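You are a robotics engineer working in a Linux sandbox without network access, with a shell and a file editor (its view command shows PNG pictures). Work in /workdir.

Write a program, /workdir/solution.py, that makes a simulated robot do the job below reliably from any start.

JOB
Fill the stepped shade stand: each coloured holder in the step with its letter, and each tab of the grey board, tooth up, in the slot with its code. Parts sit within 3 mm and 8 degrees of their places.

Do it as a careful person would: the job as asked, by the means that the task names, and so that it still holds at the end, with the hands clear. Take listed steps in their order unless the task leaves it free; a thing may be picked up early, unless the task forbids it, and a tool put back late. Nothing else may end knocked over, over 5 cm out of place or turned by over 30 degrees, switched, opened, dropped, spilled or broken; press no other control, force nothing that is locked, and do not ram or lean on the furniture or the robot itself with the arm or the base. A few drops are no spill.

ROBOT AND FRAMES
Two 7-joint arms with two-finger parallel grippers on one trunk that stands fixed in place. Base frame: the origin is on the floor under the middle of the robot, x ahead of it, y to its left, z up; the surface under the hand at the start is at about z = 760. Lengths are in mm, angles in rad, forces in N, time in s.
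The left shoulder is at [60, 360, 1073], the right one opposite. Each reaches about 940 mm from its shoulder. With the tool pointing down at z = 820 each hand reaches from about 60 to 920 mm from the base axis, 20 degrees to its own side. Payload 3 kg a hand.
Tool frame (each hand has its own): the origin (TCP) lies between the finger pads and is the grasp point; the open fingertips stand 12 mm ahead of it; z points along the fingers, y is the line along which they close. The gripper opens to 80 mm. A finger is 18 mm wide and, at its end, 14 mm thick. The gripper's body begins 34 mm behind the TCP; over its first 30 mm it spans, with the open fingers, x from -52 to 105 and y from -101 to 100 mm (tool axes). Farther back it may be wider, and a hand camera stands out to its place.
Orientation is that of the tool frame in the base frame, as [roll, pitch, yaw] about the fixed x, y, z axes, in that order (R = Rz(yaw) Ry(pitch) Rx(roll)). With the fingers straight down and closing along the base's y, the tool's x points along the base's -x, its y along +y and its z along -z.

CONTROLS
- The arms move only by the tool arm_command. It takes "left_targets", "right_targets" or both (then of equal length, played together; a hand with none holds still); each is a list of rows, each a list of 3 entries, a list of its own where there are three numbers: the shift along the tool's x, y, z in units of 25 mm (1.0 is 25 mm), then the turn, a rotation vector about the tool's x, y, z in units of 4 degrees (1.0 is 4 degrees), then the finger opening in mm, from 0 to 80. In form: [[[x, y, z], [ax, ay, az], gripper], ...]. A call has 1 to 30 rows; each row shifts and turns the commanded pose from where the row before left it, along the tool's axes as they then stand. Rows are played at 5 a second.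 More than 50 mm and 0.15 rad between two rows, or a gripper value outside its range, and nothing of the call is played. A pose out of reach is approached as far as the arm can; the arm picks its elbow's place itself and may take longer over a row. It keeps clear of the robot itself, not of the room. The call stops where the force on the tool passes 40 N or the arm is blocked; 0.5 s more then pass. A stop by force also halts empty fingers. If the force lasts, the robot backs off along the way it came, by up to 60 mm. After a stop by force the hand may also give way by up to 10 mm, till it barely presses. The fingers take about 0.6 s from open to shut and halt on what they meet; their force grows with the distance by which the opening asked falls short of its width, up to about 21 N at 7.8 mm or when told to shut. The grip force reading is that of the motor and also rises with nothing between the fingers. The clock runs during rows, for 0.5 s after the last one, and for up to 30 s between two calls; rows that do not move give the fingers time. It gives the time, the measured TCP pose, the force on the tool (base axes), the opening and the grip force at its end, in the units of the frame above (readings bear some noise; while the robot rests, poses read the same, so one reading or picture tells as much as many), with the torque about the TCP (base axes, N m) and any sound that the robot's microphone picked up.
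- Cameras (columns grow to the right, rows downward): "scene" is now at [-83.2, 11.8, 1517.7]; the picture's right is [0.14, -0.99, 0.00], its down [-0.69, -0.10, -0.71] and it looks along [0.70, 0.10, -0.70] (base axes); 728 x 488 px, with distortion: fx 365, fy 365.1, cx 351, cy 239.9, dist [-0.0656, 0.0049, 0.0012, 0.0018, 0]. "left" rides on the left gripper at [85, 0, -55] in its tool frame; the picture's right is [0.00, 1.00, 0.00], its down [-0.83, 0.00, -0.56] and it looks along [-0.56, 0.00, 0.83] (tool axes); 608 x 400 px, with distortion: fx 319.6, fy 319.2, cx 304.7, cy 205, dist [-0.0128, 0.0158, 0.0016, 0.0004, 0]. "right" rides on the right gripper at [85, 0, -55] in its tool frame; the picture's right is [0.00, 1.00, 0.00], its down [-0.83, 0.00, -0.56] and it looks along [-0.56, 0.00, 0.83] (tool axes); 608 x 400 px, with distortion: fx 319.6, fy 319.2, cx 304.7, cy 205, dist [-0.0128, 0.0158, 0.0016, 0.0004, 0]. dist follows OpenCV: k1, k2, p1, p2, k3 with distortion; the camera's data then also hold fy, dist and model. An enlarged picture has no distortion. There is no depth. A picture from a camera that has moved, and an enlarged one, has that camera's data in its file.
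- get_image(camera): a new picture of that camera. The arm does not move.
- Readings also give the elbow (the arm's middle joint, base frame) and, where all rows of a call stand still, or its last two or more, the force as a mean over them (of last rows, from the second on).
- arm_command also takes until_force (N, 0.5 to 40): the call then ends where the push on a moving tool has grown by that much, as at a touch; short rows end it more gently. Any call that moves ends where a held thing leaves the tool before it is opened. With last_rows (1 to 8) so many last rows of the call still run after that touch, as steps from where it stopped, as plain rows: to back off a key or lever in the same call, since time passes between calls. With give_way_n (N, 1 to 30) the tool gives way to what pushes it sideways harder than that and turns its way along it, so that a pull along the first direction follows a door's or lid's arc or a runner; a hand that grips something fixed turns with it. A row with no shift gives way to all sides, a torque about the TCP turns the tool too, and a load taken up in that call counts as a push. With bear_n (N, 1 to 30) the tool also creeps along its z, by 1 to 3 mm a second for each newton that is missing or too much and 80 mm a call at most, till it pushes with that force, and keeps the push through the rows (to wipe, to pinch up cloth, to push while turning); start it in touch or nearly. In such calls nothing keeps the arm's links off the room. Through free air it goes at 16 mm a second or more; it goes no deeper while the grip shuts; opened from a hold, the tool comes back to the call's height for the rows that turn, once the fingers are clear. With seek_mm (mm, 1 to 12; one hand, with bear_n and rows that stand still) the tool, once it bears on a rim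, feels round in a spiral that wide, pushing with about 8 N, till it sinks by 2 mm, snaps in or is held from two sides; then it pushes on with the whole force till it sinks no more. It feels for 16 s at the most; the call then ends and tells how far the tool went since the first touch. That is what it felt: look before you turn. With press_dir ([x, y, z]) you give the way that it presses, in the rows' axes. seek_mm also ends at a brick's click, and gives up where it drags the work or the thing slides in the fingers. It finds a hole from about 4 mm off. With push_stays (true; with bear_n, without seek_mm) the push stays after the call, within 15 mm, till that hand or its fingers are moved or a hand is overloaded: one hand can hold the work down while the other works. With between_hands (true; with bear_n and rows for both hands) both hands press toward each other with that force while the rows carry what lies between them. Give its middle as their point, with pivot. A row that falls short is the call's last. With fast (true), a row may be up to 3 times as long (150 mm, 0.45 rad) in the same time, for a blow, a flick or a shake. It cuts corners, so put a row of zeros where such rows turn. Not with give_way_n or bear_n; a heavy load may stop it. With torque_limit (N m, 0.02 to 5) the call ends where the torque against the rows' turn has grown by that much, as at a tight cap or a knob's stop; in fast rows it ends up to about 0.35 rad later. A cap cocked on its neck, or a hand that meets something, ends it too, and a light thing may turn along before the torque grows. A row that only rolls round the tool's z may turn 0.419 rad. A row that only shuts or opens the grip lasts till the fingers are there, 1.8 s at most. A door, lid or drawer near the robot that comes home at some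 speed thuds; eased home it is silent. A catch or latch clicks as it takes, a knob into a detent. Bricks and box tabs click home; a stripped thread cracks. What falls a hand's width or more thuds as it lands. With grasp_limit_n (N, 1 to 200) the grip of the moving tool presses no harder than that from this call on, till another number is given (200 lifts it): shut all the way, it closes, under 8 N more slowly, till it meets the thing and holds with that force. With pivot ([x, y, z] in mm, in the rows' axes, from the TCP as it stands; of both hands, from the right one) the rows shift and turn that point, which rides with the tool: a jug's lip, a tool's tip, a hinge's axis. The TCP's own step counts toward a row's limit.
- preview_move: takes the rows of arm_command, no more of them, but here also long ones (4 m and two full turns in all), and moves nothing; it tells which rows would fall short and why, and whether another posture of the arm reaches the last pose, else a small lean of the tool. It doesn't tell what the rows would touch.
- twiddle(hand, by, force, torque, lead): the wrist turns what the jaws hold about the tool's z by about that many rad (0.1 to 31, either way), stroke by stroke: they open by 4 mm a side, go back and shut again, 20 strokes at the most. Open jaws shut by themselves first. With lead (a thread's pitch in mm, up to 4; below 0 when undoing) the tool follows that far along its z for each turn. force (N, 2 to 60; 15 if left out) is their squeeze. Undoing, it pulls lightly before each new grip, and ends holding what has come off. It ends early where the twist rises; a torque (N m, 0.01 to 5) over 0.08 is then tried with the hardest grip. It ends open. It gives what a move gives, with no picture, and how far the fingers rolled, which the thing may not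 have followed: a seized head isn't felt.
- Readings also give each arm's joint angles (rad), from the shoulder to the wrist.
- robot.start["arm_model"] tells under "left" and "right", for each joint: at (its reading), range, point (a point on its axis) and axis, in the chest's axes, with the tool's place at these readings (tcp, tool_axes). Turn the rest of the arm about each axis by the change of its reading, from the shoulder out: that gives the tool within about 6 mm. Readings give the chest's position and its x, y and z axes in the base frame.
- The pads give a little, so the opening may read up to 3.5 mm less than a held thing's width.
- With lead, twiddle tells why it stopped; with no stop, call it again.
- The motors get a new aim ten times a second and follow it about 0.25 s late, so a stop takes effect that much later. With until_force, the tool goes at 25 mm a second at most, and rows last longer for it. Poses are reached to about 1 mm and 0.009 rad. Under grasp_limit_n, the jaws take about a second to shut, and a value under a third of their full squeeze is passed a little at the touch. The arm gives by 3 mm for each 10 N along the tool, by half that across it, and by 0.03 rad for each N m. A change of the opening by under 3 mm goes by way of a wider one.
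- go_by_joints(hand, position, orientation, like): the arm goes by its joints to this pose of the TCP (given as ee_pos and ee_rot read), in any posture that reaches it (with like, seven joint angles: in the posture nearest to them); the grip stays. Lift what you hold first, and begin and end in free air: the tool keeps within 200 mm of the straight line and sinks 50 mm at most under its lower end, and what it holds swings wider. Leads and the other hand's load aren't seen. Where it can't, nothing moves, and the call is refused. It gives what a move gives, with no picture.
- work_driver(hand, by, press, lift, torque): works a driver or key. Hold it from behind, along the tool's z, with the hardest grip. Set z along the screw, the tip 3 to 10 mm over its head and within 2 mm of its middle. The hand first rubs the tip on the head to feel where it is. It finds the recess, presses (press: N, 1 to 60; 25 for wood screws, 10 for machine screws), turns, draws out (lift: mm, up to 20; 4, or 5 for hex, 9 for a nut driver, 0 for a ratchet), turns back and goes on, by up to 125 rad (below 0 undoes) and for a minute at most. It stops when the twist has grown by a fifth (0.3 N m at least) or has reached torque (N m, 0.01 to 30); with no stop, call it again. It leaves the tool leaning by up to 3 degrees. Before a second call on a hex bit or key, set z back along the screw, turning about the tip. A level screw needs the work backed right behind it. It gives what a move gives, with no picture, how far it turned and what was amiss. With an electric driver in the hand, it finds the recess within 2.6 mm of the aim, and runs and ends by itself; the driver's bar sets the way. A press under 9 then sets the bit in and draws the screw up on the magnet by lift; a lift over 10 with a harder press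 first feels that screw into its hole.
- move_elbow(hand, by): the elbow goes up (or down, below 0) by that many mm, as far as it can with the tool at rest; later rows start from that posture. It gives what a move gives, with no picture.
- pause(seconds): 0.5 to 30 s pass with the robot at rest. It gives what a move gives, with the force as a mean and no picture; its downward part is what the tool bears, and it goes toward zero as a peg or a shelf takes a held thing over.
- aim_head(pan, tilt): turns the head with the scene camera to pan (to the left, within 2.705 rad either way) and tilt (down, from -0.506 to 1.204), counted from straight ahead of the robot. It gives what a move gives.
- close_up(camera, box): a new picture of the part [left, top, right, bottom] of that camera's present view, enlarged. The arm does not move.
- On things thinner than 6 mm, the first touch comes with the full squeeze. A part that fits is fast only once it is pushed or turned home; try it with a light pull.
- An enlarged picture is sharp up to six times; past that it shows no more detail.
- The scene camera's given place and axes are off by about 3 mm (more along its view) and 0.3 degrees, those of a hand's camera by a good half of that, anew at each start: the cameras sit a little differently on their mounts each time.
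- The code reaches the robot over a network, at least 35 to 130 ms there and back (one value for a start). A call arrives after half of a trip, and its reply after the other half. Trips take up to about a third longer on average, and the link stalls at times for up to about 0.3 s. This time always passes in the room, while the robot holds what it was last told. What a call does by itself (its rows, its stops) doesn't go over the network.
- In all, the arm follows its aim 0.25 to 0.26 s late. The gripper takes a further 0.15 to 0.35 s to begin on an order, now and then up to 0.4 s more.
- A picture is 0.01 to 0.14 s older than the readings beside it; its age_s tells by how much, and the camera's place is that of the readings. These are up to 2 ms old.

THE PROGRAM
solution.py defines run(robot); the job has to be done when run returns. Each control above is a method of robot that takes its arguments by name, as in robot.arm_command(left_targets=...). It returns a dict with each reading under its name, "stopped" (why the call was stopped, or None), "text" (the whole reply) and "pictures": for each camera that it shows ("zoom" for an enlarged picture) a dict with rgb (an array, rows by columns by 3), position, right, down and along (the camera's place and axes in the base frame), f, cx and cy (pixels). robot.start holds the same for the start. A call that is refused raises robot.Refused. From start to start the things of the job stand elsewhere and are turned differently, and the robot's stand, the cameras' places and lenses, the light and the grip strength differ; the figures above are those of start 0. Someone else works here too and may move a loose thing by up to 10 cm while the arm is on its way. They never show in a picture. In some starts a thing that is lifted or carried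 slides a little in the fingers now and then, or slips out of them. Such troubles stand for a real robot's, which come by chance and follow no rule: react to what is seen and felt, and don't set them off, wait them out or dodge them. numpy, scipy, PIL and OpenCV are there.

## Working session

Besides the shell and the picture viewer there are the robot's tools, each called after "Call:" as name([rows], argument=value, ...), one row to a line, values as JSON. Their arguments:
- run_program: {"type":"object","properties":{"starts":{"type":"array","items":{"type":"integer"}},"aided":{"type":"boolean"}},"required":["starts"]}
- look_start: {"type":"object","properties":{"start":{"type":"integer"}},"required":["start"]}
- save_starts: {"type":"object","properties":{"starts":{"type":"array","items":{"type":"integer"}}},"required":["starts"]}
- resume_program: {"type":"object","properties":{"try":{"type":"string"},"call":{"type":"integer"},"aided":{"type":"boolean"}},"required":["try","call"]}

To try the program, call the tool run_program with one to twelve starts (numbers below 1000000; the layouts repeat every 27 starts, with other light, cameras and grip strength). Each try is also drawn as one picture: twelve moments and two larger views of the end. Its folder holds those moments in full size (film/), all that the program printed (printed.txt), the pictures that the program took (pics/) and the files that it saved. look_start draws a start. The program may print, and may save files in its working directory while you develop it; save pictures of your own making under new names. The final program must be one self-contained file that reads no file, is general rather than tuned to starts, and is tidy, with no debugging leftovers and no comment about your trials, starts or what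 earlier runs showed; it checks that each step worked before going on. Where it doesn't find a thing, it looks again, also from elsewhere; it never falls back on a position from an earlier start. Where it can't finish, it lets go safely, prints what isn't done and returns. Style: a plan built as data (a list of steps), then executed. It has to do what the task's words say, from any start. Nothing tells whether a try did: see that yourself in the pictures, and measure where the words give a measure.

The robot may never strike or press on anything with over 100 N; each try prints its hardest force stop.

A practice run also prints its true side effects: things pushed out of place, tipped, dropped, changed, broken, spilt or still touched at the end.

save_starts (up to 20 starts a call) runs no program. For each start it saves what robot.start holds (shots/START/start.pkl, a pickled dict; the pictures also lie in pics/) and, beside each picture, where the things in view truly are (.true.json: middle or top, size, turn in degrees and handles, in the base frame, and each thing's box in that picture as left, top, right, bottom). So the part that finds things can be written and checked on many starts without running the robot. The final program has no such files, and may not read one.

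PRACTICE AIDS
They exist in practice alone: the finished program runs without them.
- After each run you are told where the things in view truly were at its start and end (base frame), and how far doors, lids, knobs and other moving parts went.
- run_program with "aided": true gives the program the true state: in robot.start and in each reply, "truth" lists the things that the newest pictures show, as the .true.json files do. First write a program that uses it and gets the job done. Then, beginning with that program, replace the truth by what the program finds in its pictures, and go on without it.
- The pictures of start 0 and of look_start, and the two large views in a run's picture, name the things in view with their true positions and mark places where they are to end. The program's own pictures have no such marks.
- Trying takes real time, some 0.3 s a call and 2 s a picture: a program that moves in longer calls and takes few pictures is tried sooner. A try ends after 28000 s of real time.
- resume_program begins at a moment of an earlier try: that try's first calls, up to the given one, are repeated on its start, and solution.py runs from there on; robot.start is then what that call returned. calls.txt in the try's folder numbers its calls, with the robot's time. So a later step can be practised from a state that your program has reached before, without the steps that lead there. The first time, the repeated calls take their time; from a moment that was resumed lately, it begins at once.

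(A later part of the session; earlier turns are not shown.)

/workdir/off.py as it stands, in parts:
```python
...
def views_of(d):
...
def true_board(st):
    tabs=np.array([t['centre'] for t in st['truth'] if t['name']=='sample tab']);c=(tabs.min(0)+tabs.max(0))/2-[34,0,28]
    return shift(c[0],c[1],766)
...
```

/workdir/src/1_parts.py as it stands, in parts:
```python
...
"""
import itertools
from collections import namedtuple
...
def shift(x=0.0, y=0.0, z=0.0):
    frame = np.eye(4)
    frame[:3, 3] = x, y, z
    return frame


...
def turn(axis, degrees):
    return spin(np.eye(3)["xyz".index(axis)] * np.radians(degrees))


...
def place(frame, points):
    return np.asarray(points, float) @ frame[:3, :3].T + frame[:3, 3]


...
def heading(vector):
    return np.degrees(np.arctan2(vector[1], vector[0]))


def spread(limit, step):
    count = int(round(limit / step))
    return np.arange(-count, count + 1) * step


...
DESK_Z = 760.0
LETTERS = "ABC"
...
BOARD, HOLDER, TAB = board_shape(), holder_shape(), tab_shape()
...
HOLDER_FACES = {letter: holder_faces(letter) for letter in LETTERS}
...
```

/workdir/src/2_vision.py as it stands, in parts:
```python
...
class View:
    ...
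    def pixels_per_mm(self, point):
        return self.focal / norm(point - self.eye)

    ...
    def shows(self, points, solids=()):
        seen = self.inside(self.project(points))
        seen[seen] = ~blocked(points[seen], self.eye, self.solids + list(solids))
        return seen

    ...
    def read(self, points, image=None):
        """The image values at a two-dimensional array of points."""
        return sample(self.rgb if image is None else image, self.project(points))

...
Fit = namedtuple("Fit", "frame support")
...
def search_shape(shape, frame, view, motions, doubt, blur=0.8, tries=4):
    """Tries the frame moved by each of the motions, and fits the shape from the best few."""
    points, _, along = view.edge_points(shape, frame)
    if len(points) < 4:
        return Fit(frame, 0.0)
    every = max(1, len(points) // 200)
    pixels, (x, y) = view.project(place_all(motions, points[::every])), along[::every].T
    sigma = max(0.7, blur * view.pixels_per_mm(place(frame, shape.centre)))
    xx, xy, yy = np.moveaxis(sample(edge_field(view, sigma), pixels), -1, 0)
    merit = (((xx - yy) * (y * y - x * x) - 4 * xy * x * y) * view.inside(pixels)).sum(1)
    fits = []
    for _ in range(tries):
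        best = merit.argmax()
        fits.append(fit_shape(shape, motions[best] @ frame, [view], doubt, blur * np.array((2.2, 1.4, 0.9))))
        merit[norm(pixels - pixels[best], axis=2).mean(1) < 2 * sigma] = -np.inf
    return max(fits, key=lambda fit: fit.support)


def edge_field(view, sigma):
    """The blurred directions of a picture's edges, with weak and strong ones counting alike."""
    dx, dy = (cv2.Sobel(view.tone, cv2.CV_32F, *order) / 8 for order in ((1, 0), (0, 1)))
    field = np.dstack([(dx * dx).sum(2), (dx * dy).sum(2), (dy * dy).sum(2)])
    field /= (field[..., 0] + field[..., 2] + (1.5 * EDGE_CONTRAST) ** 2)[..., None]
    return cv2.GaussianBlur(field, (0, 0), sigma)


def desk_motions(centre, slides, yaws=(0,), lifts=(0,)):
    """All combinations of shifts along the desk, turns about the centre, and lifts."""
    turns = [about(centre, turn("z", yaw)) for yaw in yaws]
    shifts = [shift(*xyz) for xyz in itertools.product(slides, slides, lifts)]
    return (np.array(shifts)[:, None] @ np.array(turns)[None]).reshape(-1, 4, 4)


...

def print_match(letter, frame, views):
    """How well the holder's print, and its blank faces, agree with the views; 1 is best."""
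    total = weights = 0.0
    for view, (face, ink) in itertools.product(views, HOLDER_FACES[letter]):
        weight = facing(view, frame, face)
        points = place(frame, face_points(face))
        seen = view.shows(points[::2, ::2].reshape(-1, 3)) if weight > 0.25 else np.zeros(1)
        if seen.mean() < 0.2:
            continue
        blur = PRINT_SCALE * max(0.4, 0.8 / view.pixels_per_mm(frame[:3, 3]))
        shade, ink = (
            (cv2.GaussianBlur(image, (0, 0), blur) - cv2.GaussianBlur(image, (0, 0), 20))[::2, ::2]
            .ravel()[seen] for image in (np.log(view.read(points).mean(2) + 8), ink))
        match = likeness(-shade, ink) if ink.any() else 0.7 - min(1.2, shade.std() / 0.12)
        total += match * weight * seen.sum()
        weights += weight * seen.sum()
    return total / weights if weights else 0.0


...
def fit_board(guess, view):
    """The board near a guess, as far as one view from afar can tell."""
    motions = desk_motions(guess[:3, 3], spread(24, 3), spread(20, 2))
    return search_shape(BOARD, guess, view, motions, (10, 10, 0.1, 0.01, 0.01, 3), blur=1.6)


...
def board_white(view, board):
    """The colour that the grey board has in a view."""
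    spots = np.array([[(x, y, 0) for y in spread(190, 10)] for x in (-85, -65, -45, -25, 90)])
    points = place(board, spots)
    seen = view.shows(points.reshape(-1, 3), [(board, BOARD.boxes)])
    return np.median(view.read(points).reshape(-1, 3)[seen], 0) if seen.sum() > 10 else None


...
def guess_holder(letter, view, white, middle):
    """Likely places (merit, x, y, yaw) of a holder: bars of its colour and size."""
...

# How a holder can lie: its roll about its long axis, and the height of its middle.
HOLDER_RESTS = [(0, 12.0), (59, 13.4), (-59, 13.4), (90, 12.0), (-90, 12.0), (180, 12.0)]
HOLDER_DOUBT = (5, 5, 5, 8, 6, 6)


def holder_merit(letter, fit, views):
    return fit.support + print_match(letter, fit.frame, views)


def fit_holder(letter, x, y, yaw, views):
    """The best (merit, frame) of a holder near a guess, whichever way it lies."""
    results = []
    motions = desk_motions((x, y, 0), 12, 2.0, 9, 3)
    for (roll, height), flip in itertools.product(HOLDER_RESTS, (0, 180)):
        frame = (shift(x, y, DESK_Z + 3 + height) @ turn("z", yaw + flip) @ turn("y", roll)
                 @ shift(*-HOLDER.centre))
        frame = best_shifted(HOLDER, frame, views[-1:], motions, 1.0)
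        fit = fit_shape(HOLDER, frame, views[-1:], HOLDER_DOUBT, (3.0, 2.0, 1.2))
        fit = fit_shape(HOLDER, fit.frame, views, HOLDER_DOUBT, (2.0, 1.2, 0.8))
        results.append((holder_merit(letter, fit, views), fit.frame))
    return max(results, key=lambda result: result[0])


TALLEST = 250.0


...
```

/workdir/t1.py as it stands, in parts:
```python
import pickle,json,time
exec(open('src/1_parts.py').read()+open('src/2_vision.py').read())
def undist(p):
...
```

View /workdir/v/a.png

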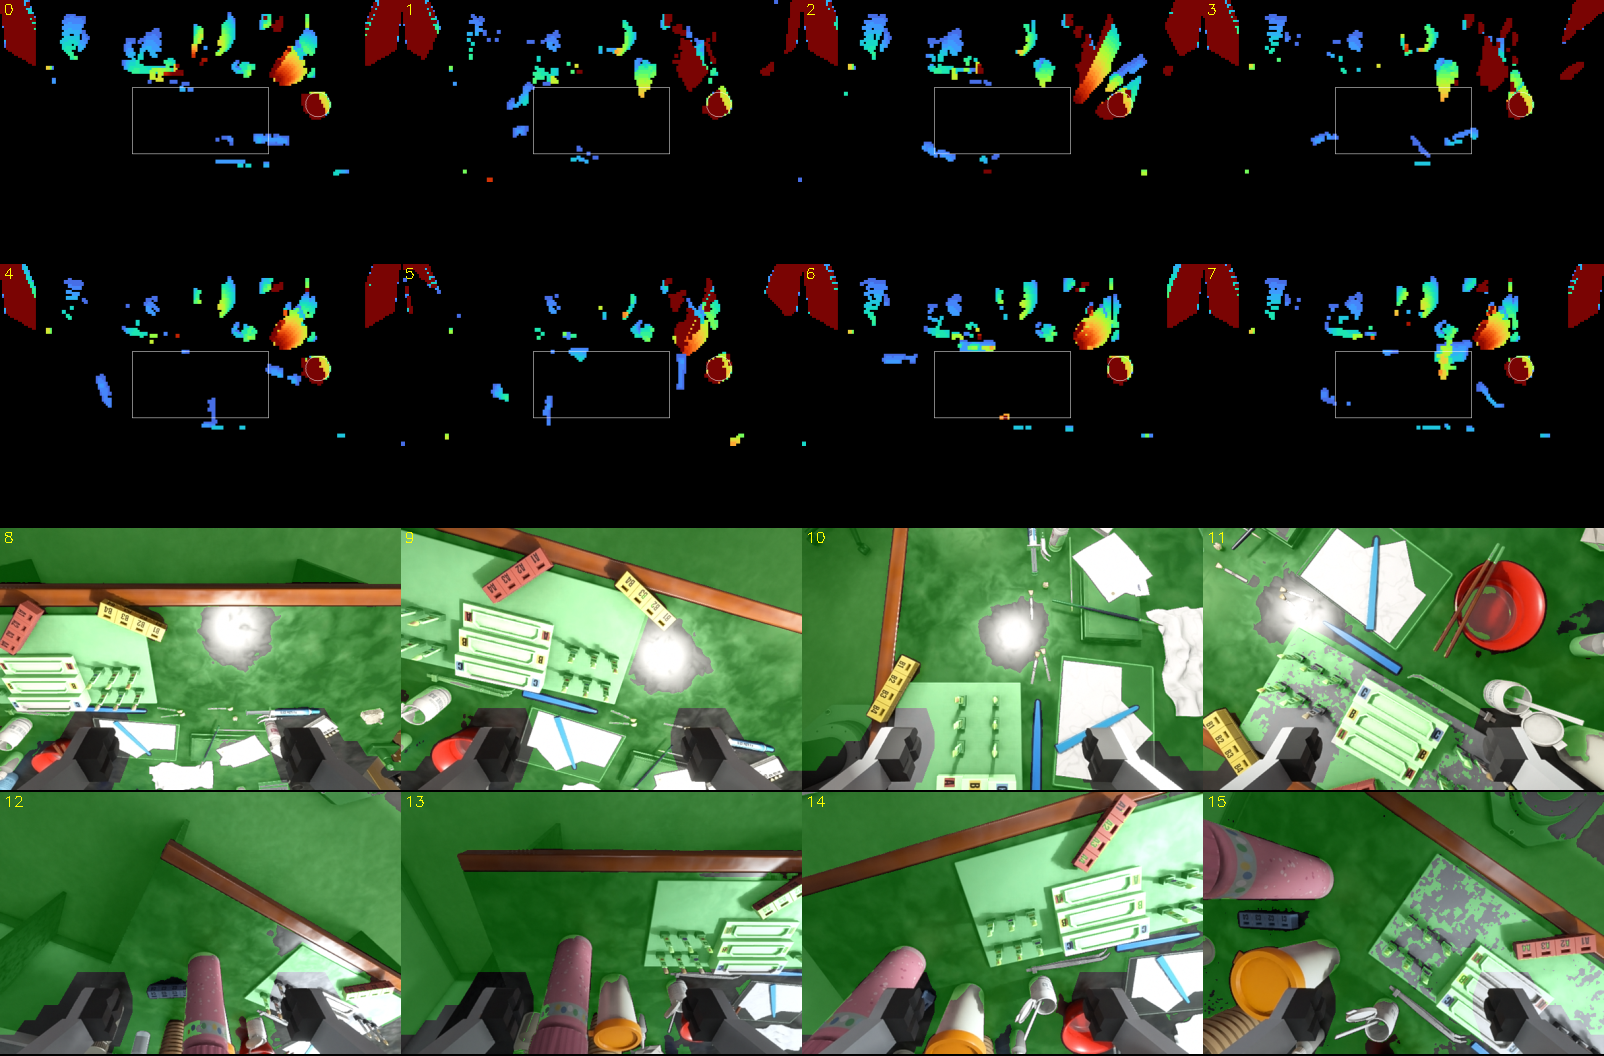

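```bash
cd /workdir; python3 - <<'E'
s=open('src/2_vision.py').read()
a=s.index('# How a holder can lie');b=s.index('TALLEST =')
s=s[:a]+'''# How a holder can lie: its roll about its long axis, and the height of its middle.
HOLDER_RESTS = [(0, 12.0), (59, 13.4), (-59, 13.4), (90, 12.0), (-90, 12.0), (180, 12.0)]
HOLDER_DOUBT = (5, 5, 5, 8, 6, 6)


def refit_holder(letter, frame, view, reach=6.0, doubt=HOLDER_DOUBT):
    """The holder near a frame; the support counts its edges and its print alike."""
    motions = desk_motions(place(frame, HOLDER.centre), spread(reach, 1.5), spread(reach, 3), (-3, 0, 3))
    fit = search_shape(HOLDER, frame, view, motions, doubt, blur=1.0, tries=3)
    return Fit(fit.frame, (fit.support + print_match(letter, fit.frame, view)) / 2)


def fit_holder(letter, x, y, yaw, view):
    """The holder near a guess, whichever way it lies."""
    fits = []
    for (roll, height), flip in itertools.product(HOLDER_RESTS, (0, 180)):
        frame = shift(x, y, DESK_Z + 3 + height) @ turn("z", yaw + flip) @ turn("y", roll)
        fits.append(refit_holder(letter, frame @ shift(*-HOLDER.centre), view, reach=12))
    fits.sort(key=lambda fit: -fit.support)
    note("rests", [round(float(f.support), 2) for f in fits])
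    return max((refit_holder(letter, fit.frame, view, reach=3) for fit in fits[:3]),
               key=lambda fit: fit.support)


'''+s[b:]
s=s.replace('''def print_match(letter, frame, views):
    """How well the holder's print, and its blank faces, agree with the views; 1 is best."""''','''def print_match(letter, frame, view):
    """How well the holder's print, and its blank faces, agree with the view; 1 is best."""''').replace("for view, (face, ink) in itertools.product(views, HOLDER_FACES[letter]):","for face, ink in HOLDER_FACES[letter]:")
s=s.replace('''def edge_field(view, sigma):
''','''@functools.lru_cache(maxsize=4)
def edge_field(view, sigma):
''').replace("sigma = max(0.7, blur * view.pixels_per_mm(place(frame, shape.centre)))","sigma = max(0.8, round(2 * blur * view.pixels_per_mm(place(frame, shape.centre))) / 2)")
open('src/2_vision.py','w').write(s)
s=open('src/1_parts.py').read().replace("import itertools","import functools\nimport itertools");open('src/1_parts.py','w').write(s)
E
cat > t7.py <<'E'
exec(open('off.py').read())
def note(*a):
    global R;R=a[1]
ims=[]
for d in sorted(glob.glob('runs/011*')):
    st,lens,V=views_of(d);B=true_board(st)
    H=[t for t in st['truth'] if t['name']=='tab holder']
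    v0=V['scene'][0];v=V['scene'][1];f=fit_board(B,v);lens['scene'].seat=inv(v.given)@B@inv(f.frame)@v.given
    w=board_white(v,B)
    for L in LETTERS:
        G=guess_holder(L,v0,board_white(v0,B),B[:2,3])
        out=f'{d[9:]} {L} '+' '.join(f"{m:.2f}/{min(np.hypot(x-h['centre'][0],y-h['centre'][1]) for h in H):.0f}" for m,x,y,a in G)
        if G:
            m,x,y,a=G[0];P=np.array([x,y,775.])
            cand=[u for u in V['left']+V['right']+[v] if u.shows(P+np.array([[0,0,0],[40,0,0],[-40,0,0],[0,40,0],[0,-40,0]])).all()]
            if cand:
                u=max(cand,key=lambda u:u.pixels_per_mm(P));t=time.time()
                r=fit_holder(L,x,y,a,u);c=place(r.frame,HOLDER.centre);h=min(H,key=lambda h:norm(c-h['centre']))
                out+=f" | {u.pixels_per_mm(P):.1f}px {r.support:.2f} {R[:4]} err {(c-h['centre']).round(1)} yaw {(heading(r.frame[:,1])-h['yaw']+90)%180-90:.0f} tilt {np.degrees(np.arccos(r.frame[2,2])):.0f}/{h['tilt']} {time.time()-t:.1f}s"
        print(out)
E
python3 t7.py
```

```text
start1 A 0.92/5 0.57/315 0.51/335 | 1.2px 0.82 [0.81, 0.5, 0.49, 0.43] err [ 3.8 -1.3 -3.2] yaw -1 tilt 5/7 11.6s
start1 B 0.97/5 0.48/182 0.42/127 | 1.3px 0.65 [0.65, 0.57, 0.4, 0.38] err [-3.6  0.9  4.5] yaw -0 tilt 91/90 9.3s
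start1 C 0.99/5 0.71/239 0.37/451 | 1.5px 0.78 [0.78, 0.52, 0.44, 0.42] err [-2.8  0.9 -2.6] yaw -1 tilt 3/0 9.7s
start15 A 0.99/2 0.48/315 0.37/342 | 1.3px 0.73 [0.6, 0.42, 0.3, 0.29] err [-14.3  -4.9 -12.6] yaw 3 tilt 4/11 9.1s
start15 B 0.67/6 0.34/292 0.31/680 | 1.2px 0.87 [0.84, 0.49, 0.49, 0.45] err [ 5.9  2.6 -5.1] yaw 2 tilt 4/6 8.1s
start15 C 0.85/12 0.68/130 0.57/255 | 1.1px 0.74 [0.74, 0.54, 0.38, 0.38] err [-2.3  0.   2.4] yaw -0 tilt 1/0 8.2s
start18 A 0.99/5 0.52/341 0.44/332 | 1.3px 0.81 [0.77, 0.54, 0.45, 0.39] err [-0.9 -0.5  3.2] yaw 1 tilt 2/0 8.3s
start18 B 0.84/4 0.33/231 0.31/173 | 1.2px 0.87 [0.86, 0.49, 0.46, 0.4] err [ 3.8 -1.3 -1.6] yaw -1 tilt 2/0 8.5s
start18 C 0.78/217 0.57/357 0.45/304 | 1.1px 0.36 [0.34, 0.33, 0.25, 0.25] err [209.6 -72.4  -6.1] yaw 27 tilt 175/0 8.0s
start5 A 0.98/7 0.54/231 0.46/354 | 1.2px 0.89 [0.89, 0.51, 0.5, 0.44] err [10.8 -0.3 -9. ] yaw 0 tilt 1/0 8.2s
start5 B 0.79/473 0.60/10 0.48/91
start5 C 0.99/9 0.59/193 0.35/309 | 1.3px 0.86 [0.86, 0.57, 0.44, 0.37] err [ 8.3  0.7 -6. ] yaw -1 tilt 2/0 10.5s
start6 A 0.78/3 0.52/323 0.48/137 | 1.1px 0.87 [0.87, 0.6, 0.53, 0.47] err [ 4.5 -0.3 -3.8] yaw -0 tilt 3/4 8.8s
start6 B 0.51/99 0.42/158 0.37/51 | 1.1px 0.29 [0.25, 0.19, 0.16, 0.16] err [112.   21.2   5.9] yaw -78 tilt 57/4 9.4s
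start6 C 0.94/10 0.62/218 0.43/246 | 1.4px 0.80 [0.82, 0.63, 0.53, 0.45] err [ 2.4 -2.7  2.4] yaw -0 tilt 1/0 12.9s
start7 A 0.97/5 0.58/322 0.44/214 | 1.1px 0.83 [0.83, 0.57, 0.53, 0.42] err [-1.1  0.5  0.7] yaw 0 tilt 2/0 10.4s
start7 B 0.99/13 0.33/73 0.33/47 | 1.2px 0.90 [0.92, 0.68, 0.62, 0.34] err [ 0.5 -0.4  0.9] yaw -0 tilt 1/0 10.6s
start7 C 0.91/16 0.81/288 0.76/187 | 0.9px 0.77 [0.57, 0.28, 0.26, 0.25] err [ 0.1 -1.7  2.3] yaw -1 tilt 4/0 10.7s
start8 A 1.00/3 0.50/168 0.36/273 | 1.4px 0.79 [0.8, 0.53, 0.46, 0.42] err [-1.2  2.8 -5.4] yaw -1 tilt 2/0 8.7s
start8 B 0.91/16 0.58/403 0.41/366 | 0.9px 0.49 [0.5, 0.47, 0.47, 0.44] err [-25.3  -9.9   3.3] yaw 1 tilt 90/0 9.1s
start8 C 0.83/374 0.76/7 0.52/189 | 0.7px 0.34 [0.33, 0.32, 0.3, 0.29] err [ 217.7 -296.6    0.7] yaw -80 tilt 176/1 8.6s
start9 A 0.75/3 0.51/212 0.45/161 | 1.2px 0.79 [0.79, 0.64, 0.53, 0.5] err [-0.8  0.1  1.2] yaw -0 tilt 2/0 7.3s
start9 B 0.91/5 0.24/86 0.23/65 | 1.2px 0.84 [0.88, 0.52, 0.47, 0.45] err [ 6.1  1.2 -5.9] yaw -1 tilt 4/0 8.4s
start9 C 0.85/177 0.83/7 0.43/340 | 1.2px 0.45 [0.37, 0.31, 0.26, 0.24] err [155.1 -74.2  -0.9] yaw 24 tilt 94/0 7.5s
```

```bash
cd /workdir && ls && ls src exp runs && wc -l src/* && cat src/1_parts.py
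```

```text
ba.py
build.py
cam005.npy
cam007.npy
dev.py
exp
g1.py
g2.py
g3.py
g4.py
geo.py
lg.py
lib0.py
mg.py
mont.py
off.py
pics
runs
shots
solution.py
src
start0
t1.py
t2.py
t3.py
t4.py
t5.py
t6.py
t7.py
tab.py
v
exp:
e1.py
e2.py

runs:
002_start1
004_start0
005_start0
006_start0
007_start0
008_start0
009_start0
010_start0
011_start1
011_start15
011_start18
011_start5
011_start6
011_start7
011_start8
011_start9

src:
1_parts.py
2_vision.py
3_arms.py
  273 src/1_parts.py
  465 src/2_vision.py
  148 src/3_arms.py
  886 total
"""Fill the stepped shade stand: three holders into their steps, twelve tabs into their slots.

Parts are found by fitting their known shapes to camera pictures. Every grasp is chosen
against a model of the arms and a map of what stands on the desk. Lengths are in mm; a
"frame" is a 4x4 pose, in the base frame unless its name says otherwise.
"""
import functools
import itertools
from collections import namedtuple

import cv2
import numpy as np
from numpy.linalg import inv, norm
from scipy import ndimage
from scipy.optimize import least_squares, linear_sum_assignment
from scipy.spatial.transform import Rotation


class Trouble(Exception):
    """A step did not work out; looking again and retrying may help."""


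# ---------------------------------------------------------------------------- frames

def shift(x=0.0, y=0.0, z=0.0):
    frame = np.eye(4)
    frame[:3, 3] = x, y, z
    return frame


def spin(vector):
    """The frame turned by a rotation vector in radians."""
    frame = np.eye(4)
    frame[:3, :3] = cv2.Rodrigues(np.asarray(vector, float))[0]
    return frame


def turn(axis, degrees):
    return spin(np.eye(3)["xyz".index(axis)] * np.radians(degrees))


def motion_of(six):
    """The frame of a shift and a rotation vector, given as six numbers."""
    return shift(*six[:3]) @ spin(six[3:])


def frame_of(position, axes):
    frame = shift(*position)
    frame[:3, :3] = Rotation.from_matrix(np.transpose(axes)).as_matrix()
    return frame


def rotation_of(frame):
    return Rotation.from_matrix(frame[:3, :3]).as_rotvec()


def place(frame, points):
    return np.asarray(points, float) @ frame[:3, :3].T + frame[:3, 3]


def place_all(frames, points):
    """The points placed by each of the frames."""
    return points @ frames[:, :3, :3].transpose(0, 2, 1) + frames[:, None, :3, 3]


def about(point, motion):
    """The motion carried out about a point instead of the origin."""
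    return shift(*point) @ motion @ shift(*-np.asarray(point, float))


def raised(frame, height):
    return shift(z=height) @ frame


def gap(a, b):
    """Distance and angle in degrees between two frames."""
    return norm(a[:3, 3] - b[:3, 3]), np.degrees(norm(rotation_of(inv(a) @ b)))


def heading(vector):
    return np.degrees(np.arctan2(vector[1], vector[0]))


def spread(limit, step):
    count = int(round(limit / step))
    return np.arange(-count, count + 1) * step


DOWN = turn("y", 180)


# ---------------------------------------------------------------------------- the parts

def loop(corners):
    return list(zip(corners, corners[1:] + corners[:1]))


def outline(x0, x1, y0, y1, z):
    return loop([(x0, y0, z), (x1, y0, z), (x1, y1, z), (x0, y1, z)])


def keyed_outline(x, half_x, half_y, cut, z):
    """A rectangle with its two rear corners cut off."""
    side = [(x - half_x, half_y), (x + half_x - cut, half_y), (x + half_x, half_y - cut)]
    return loop([(a, b, z) for a, b in side] + [(a, -b, z) for a, b in side[::-1]])


def uprights(half_x, half_y, z0, z1, x=0.0, y=0.0):
    return [((x + a, y + b, z0), (x + a, y + b, z1))
            for a in (-half_x, half_x) for b in (-half_y, half_y)]


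def block(half_x, half_y, z0, z1, x=0.0, y=0.0):
    return (x - half_x, y - half_y, z0), (x + half_x, y + half_y, z1)


def skin(box, spacing):
    """Points all over the surface of a box."""
    ticks = [np.linspace(a, b, int(np.ceil((b - a) / spacing)) + 1) for a, b in zip(*box)]
    points = np.stack(np.meshgrid(*ticks), -1).reshape(-1, 3)
    return points[((points == box[0]) | (points == box[1])).any(1)]


class Shape:
    """A rigid part: solid boxes, and points along the edges that show in a picture."""

    def __init__(self, boxes, edges, spacing, skin_spacing=4.0):
        self.boxes = np.array(boxes, float)
        self.centre = (self.boxes[:, 0].min(0) + self.boxes[:, 1].max(0)) / 2
        self.corners = np.array([c for box in self.boxes for c in itertools.product(*box.T)])
        self.skin = np.vstack([skin(box, skin_spacing) for box in self.boxes])
        points, tangents = [], []
        for start, end in np.array(edges, float):
            length = norm(end - start)
            count = max(2, int(length / spacing))
            margin = min(0.2, 1.0 / length)
            share = margin + (1 - 2 * margin) * (np.arange(count) + 0.5) / count
            points.append(start + share[:, None] * (end - start))
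            tangents.append(np.tile((end - start) / length, (count, 1)))
        self.points, self.tangents = np.vstack(points), np.vstack(tangents)


DESK_Z = 760.0
LETTERS = "ABC"
CODES = [letter + digit for letter in LETTERS for digit in "1234"]

# Board frame: the middle of its top; x runs up the steps, y along them to the left.
BOARD_HALF = (100.0, 205.0)
BOARD_THICKNESS = 6.0
STEPS = [(-6.0, 10.0), (32.0, 21.0), (70.0, 32.0)]
LETTER_PATCH_Y = 59.5
SOCKETS = [(x, side * y) for side in (1, -1) for x in (8.0, 60.0) for y in (108.0, 142.0, 176.0)]
SOCKET_DEPTH = 12.0

# Holder frame: the middle of its sole; x runs from the codes to the slots, slot 1 lies at +y.
HOLDER_HEIGHT = 24.0
SLOT_X = 6.1
SLOT_Y = {"1": 37.5, "2": 12.5, "3": -12.5, "4": -37.5}
SLOT_DEPTH = 14.0

# Tab frame: the middle of its lower end; x runs through the flat handle, z up to the tooth.
TAB_HALF = (1.5, 4.8)
TAB_SHOULDER = 42.0
TAB_LENGTH = 57.0
TAB_BAND = (17.5, 24.0)


def board_shape():
    boxes = [block(*BOARD_HALF, -BOARD_THICKNESS, 0)]
    edges = []
    for x, z in STEPS:
        boxes += [block(19, 68, 0, z, x), block(8.3, 50.3, z, z + 6, x - 4),
                  block(12.3, 42.3, z, z + 6, x)]
        edges += outline(x - 19, x + 19, -68, 68, z) + keyed_outline(x, 12.3, 50.3, 8, z + 6.2)
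        for y in (-LETTER_PATCH_Y, LETTER_PATCH_Y):
            edges += outline(x - 8, x + 8, y - 6.5, y + 6.5, z)
    for x, y in SOCKETS:
        boxes.append(block(5, 8.1, 0, SOCKET_DEPTH, x, y))
        edges += outline(x - 5, x + 5, y - 8.1, y + 8.1, SOCKET_DEPTH)
        edges += uprights(5, 8.1, 0, SOCKET_DEPTH, x, y)
    return Shape(boxes, edges, 3.0)


def holder_shape():
    boxes = [block(12, 50, 6, 24), block(5.4, 46.4, 0, 6, -3), block(8.4, 40.4, 0, 6)]
    edges = outline(-12, 12, -50, 50, 24) + outline(-12, 12, -50, 50, 6) + uprights(12, 50, 6, 24)
    edges += keyed_outline(0, 8.4, 46.4, 6, 0)
    edges += [((-12, y, 24), (12, y, 24)) for y in (-25, 0, 25)]
    for y in SLOT_Y.values():
        edges += outline(SLOT_X - 2.1, SLOT_X + 2.1, y - 5.4, y + 5.4, 23.8)
    return Shape(boxes, edges, 2.0)


def tab_shape():
    x, y = TAB_HALF
    boxes = [block(x, y, 0, TAB_SHOULDER), block(3.3, 3.6, 46, 52), block(1.5, 4.3, 52, TAB_LENGTH)]
    edges = uprights(x, y, 0, TAB_SHOULDER) + outline(-x, x, -y, y, 0)
    edges += outline(-x, x, -y, y, TAB_SHOULDER)
    edges += [((side, -y, z), (side, y, z)) for side in (-x, x) for z in TAB_BAND]
    return Shape(boxes, edges, 1.0, skin_spacing=2.5)


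BOARD, HOLDER, TAB = board_shape(), holder_shape(), tab_shape()

# The printed characters as pen strokes, 10 units high: (width, strokes).
GLYPHS = {
    "A": (5.2, [[(1, .9), (2.2, 9.1), (3, 9.1), (4.2, .9)], [(1.3, 2.7), (3.9, 2.7)]]),
    "B": (5.0, [[(1, 5.4), (2.5, 5.4), (4, 4.4), (4, 1.8), (3.2, .9), (1, .9), (1, 9.1), (3, 9.1),
                 (3.8, 8.2), (3.8, 6.4), (2.5, 5.4)]]),
    "C": (4.9, [[(3.9, 7.2), (3.9, 8.3), (3.3, 9.1), (1.7, 9.1), (1, 8.3), (1, 1.7), (1.7, .9),
                 (3.3, .9), (3.9, 1.7), (3.9, 3.2)]]),
    "1": (3.4, [[(2.4, .9), (2.4, 9.1), (.8, 8)]]),
    "2": (5.0, [[(1, 7.2), (1, 8.2), (1.7, 9.1), (3.3, 9.1), (4, 8.2), (4, 6.8), (1.1, 2.5),
                 (1.1, .9), (4.1, .9)]]),
    "3": (5.0, [[(1, 7.4), (1, 8.3), (1.7, 9.1), (3.2, 9.1), (3.9, 8.2), (3.9, 6.4), (2.6, 5.4),
                 (4, 4.4), (4, 1.8), (3.3, .9), (1.7, .9), (1, 1.8), (1, 3.2)]]),
    "4": (5.4, [[(3.7, .9), (3.7, 9.1), (2.8, 9.1), (.9, 2.6), (4.6, 2.6)]]),
}
PRINT_SCALE = 4

# A flat patch on a part: its middle, its reading directions and its size.
Face = namedtuple("Face", "middle right up width height")


def face_points(face):
    across = (np.arange(int(face.width * PRINT_SCALE)) + 0.5) / PRINT_SCALE - face.width / 2
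    down = (np.arange(int(face.height * PRINT_SCALE)) + 0.5) / PRINT_SCALE - face.height / 2
    return (np.array(face.middle) + across[None, :, None] * np.array(face.right)
            - down[:, None, None] * np.array(face.up))


def printed(face, words, size):
    """The ink on a face (1 where dark); words are (text, right of middle, above middle)."""
    fine = 4 * PRINT_SCALE
    ink = np.zeros((int(face.height * fine), int(face.width * fine)), np.uint8)
    unit = size / 10
    for text, right, up in words:
        left = right - unit * (sum(GLYPHS[c][0] + 0.7 for c in text) - 0.7) / 2
        for width, strokes in (GLYPHS[c] for c in text):
            for stroke in strokes:
                xy = np.array(stroke) * unit + (left, up - size / 2)
                pixels = (xy * (1, -1) + (face.width / 2, face.height / 2)) * fine
                cv2.polylines(ink, [pixels.astype(np.int32)], False, 255, int(1.9 * unit * fine))
            left += unit * (width + 0.7)
    shape = (int(face.width * PRINT_SCALE), int(face.height * PRINT_SCALE))
    return cv2.resize(ink, shape, interpolation=cv2.INTER_AREA).astype(np.float32) / 255


def holder_faces(letter):
    """The four long faces of a holder, each with its ink."""
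    top = Face((0, 0, 24), (0, -1, 0), (1, 0, 0), 96, 22)
    front = Face((-12, 0, 15), (0, -1, 0), (0, 0, 1), 96, 15)
    back = Face((12, 0, 15), (0, 1, 0), (0, 0, 1), 96, 15)
    sole = Face((0, 0, 0), (0, 1, 0), (1, 0, 0), 78, 14)
    top_ink = printed(top, [(letter + d, -y, -5.0) for d, y in SLOT_Y.items()], 10)
    spots = face_points(top)
    for y in SLOT_Y.values():
        top_ink[(abs(spots[..., 0] - SLOT_X) < 2.1) & (abs(spots[..., 1] - y) < 5.4)] = 1
    front_ink = printed(front, [(letter + d, -y, 0.8) for d, y in SLOT_Y.items()], 10)
    return [(top, top_ink), (front, front_ink), (back, printed(back, [], 10)),
            (sole, printed(sole, [], 10))]


def tab_face(side, z, length):
    """A patch on the front (side -1) or back (side 1) of a tab; its code reads upward."""
    return Face((side * TAB_HALF[0], 0, z), (0, 0, 1), (0, -side, 0), length, 8.5)


HOLDER_FACES = {letter: holder_faces(letter) for letter in LETTERS}
TAB_INK = {code: printed(tab_face(-1, 0, 12), [(code, 0, 0)], 8.6) for code in CODES}
TAB_CODE_Z = 33.2
```

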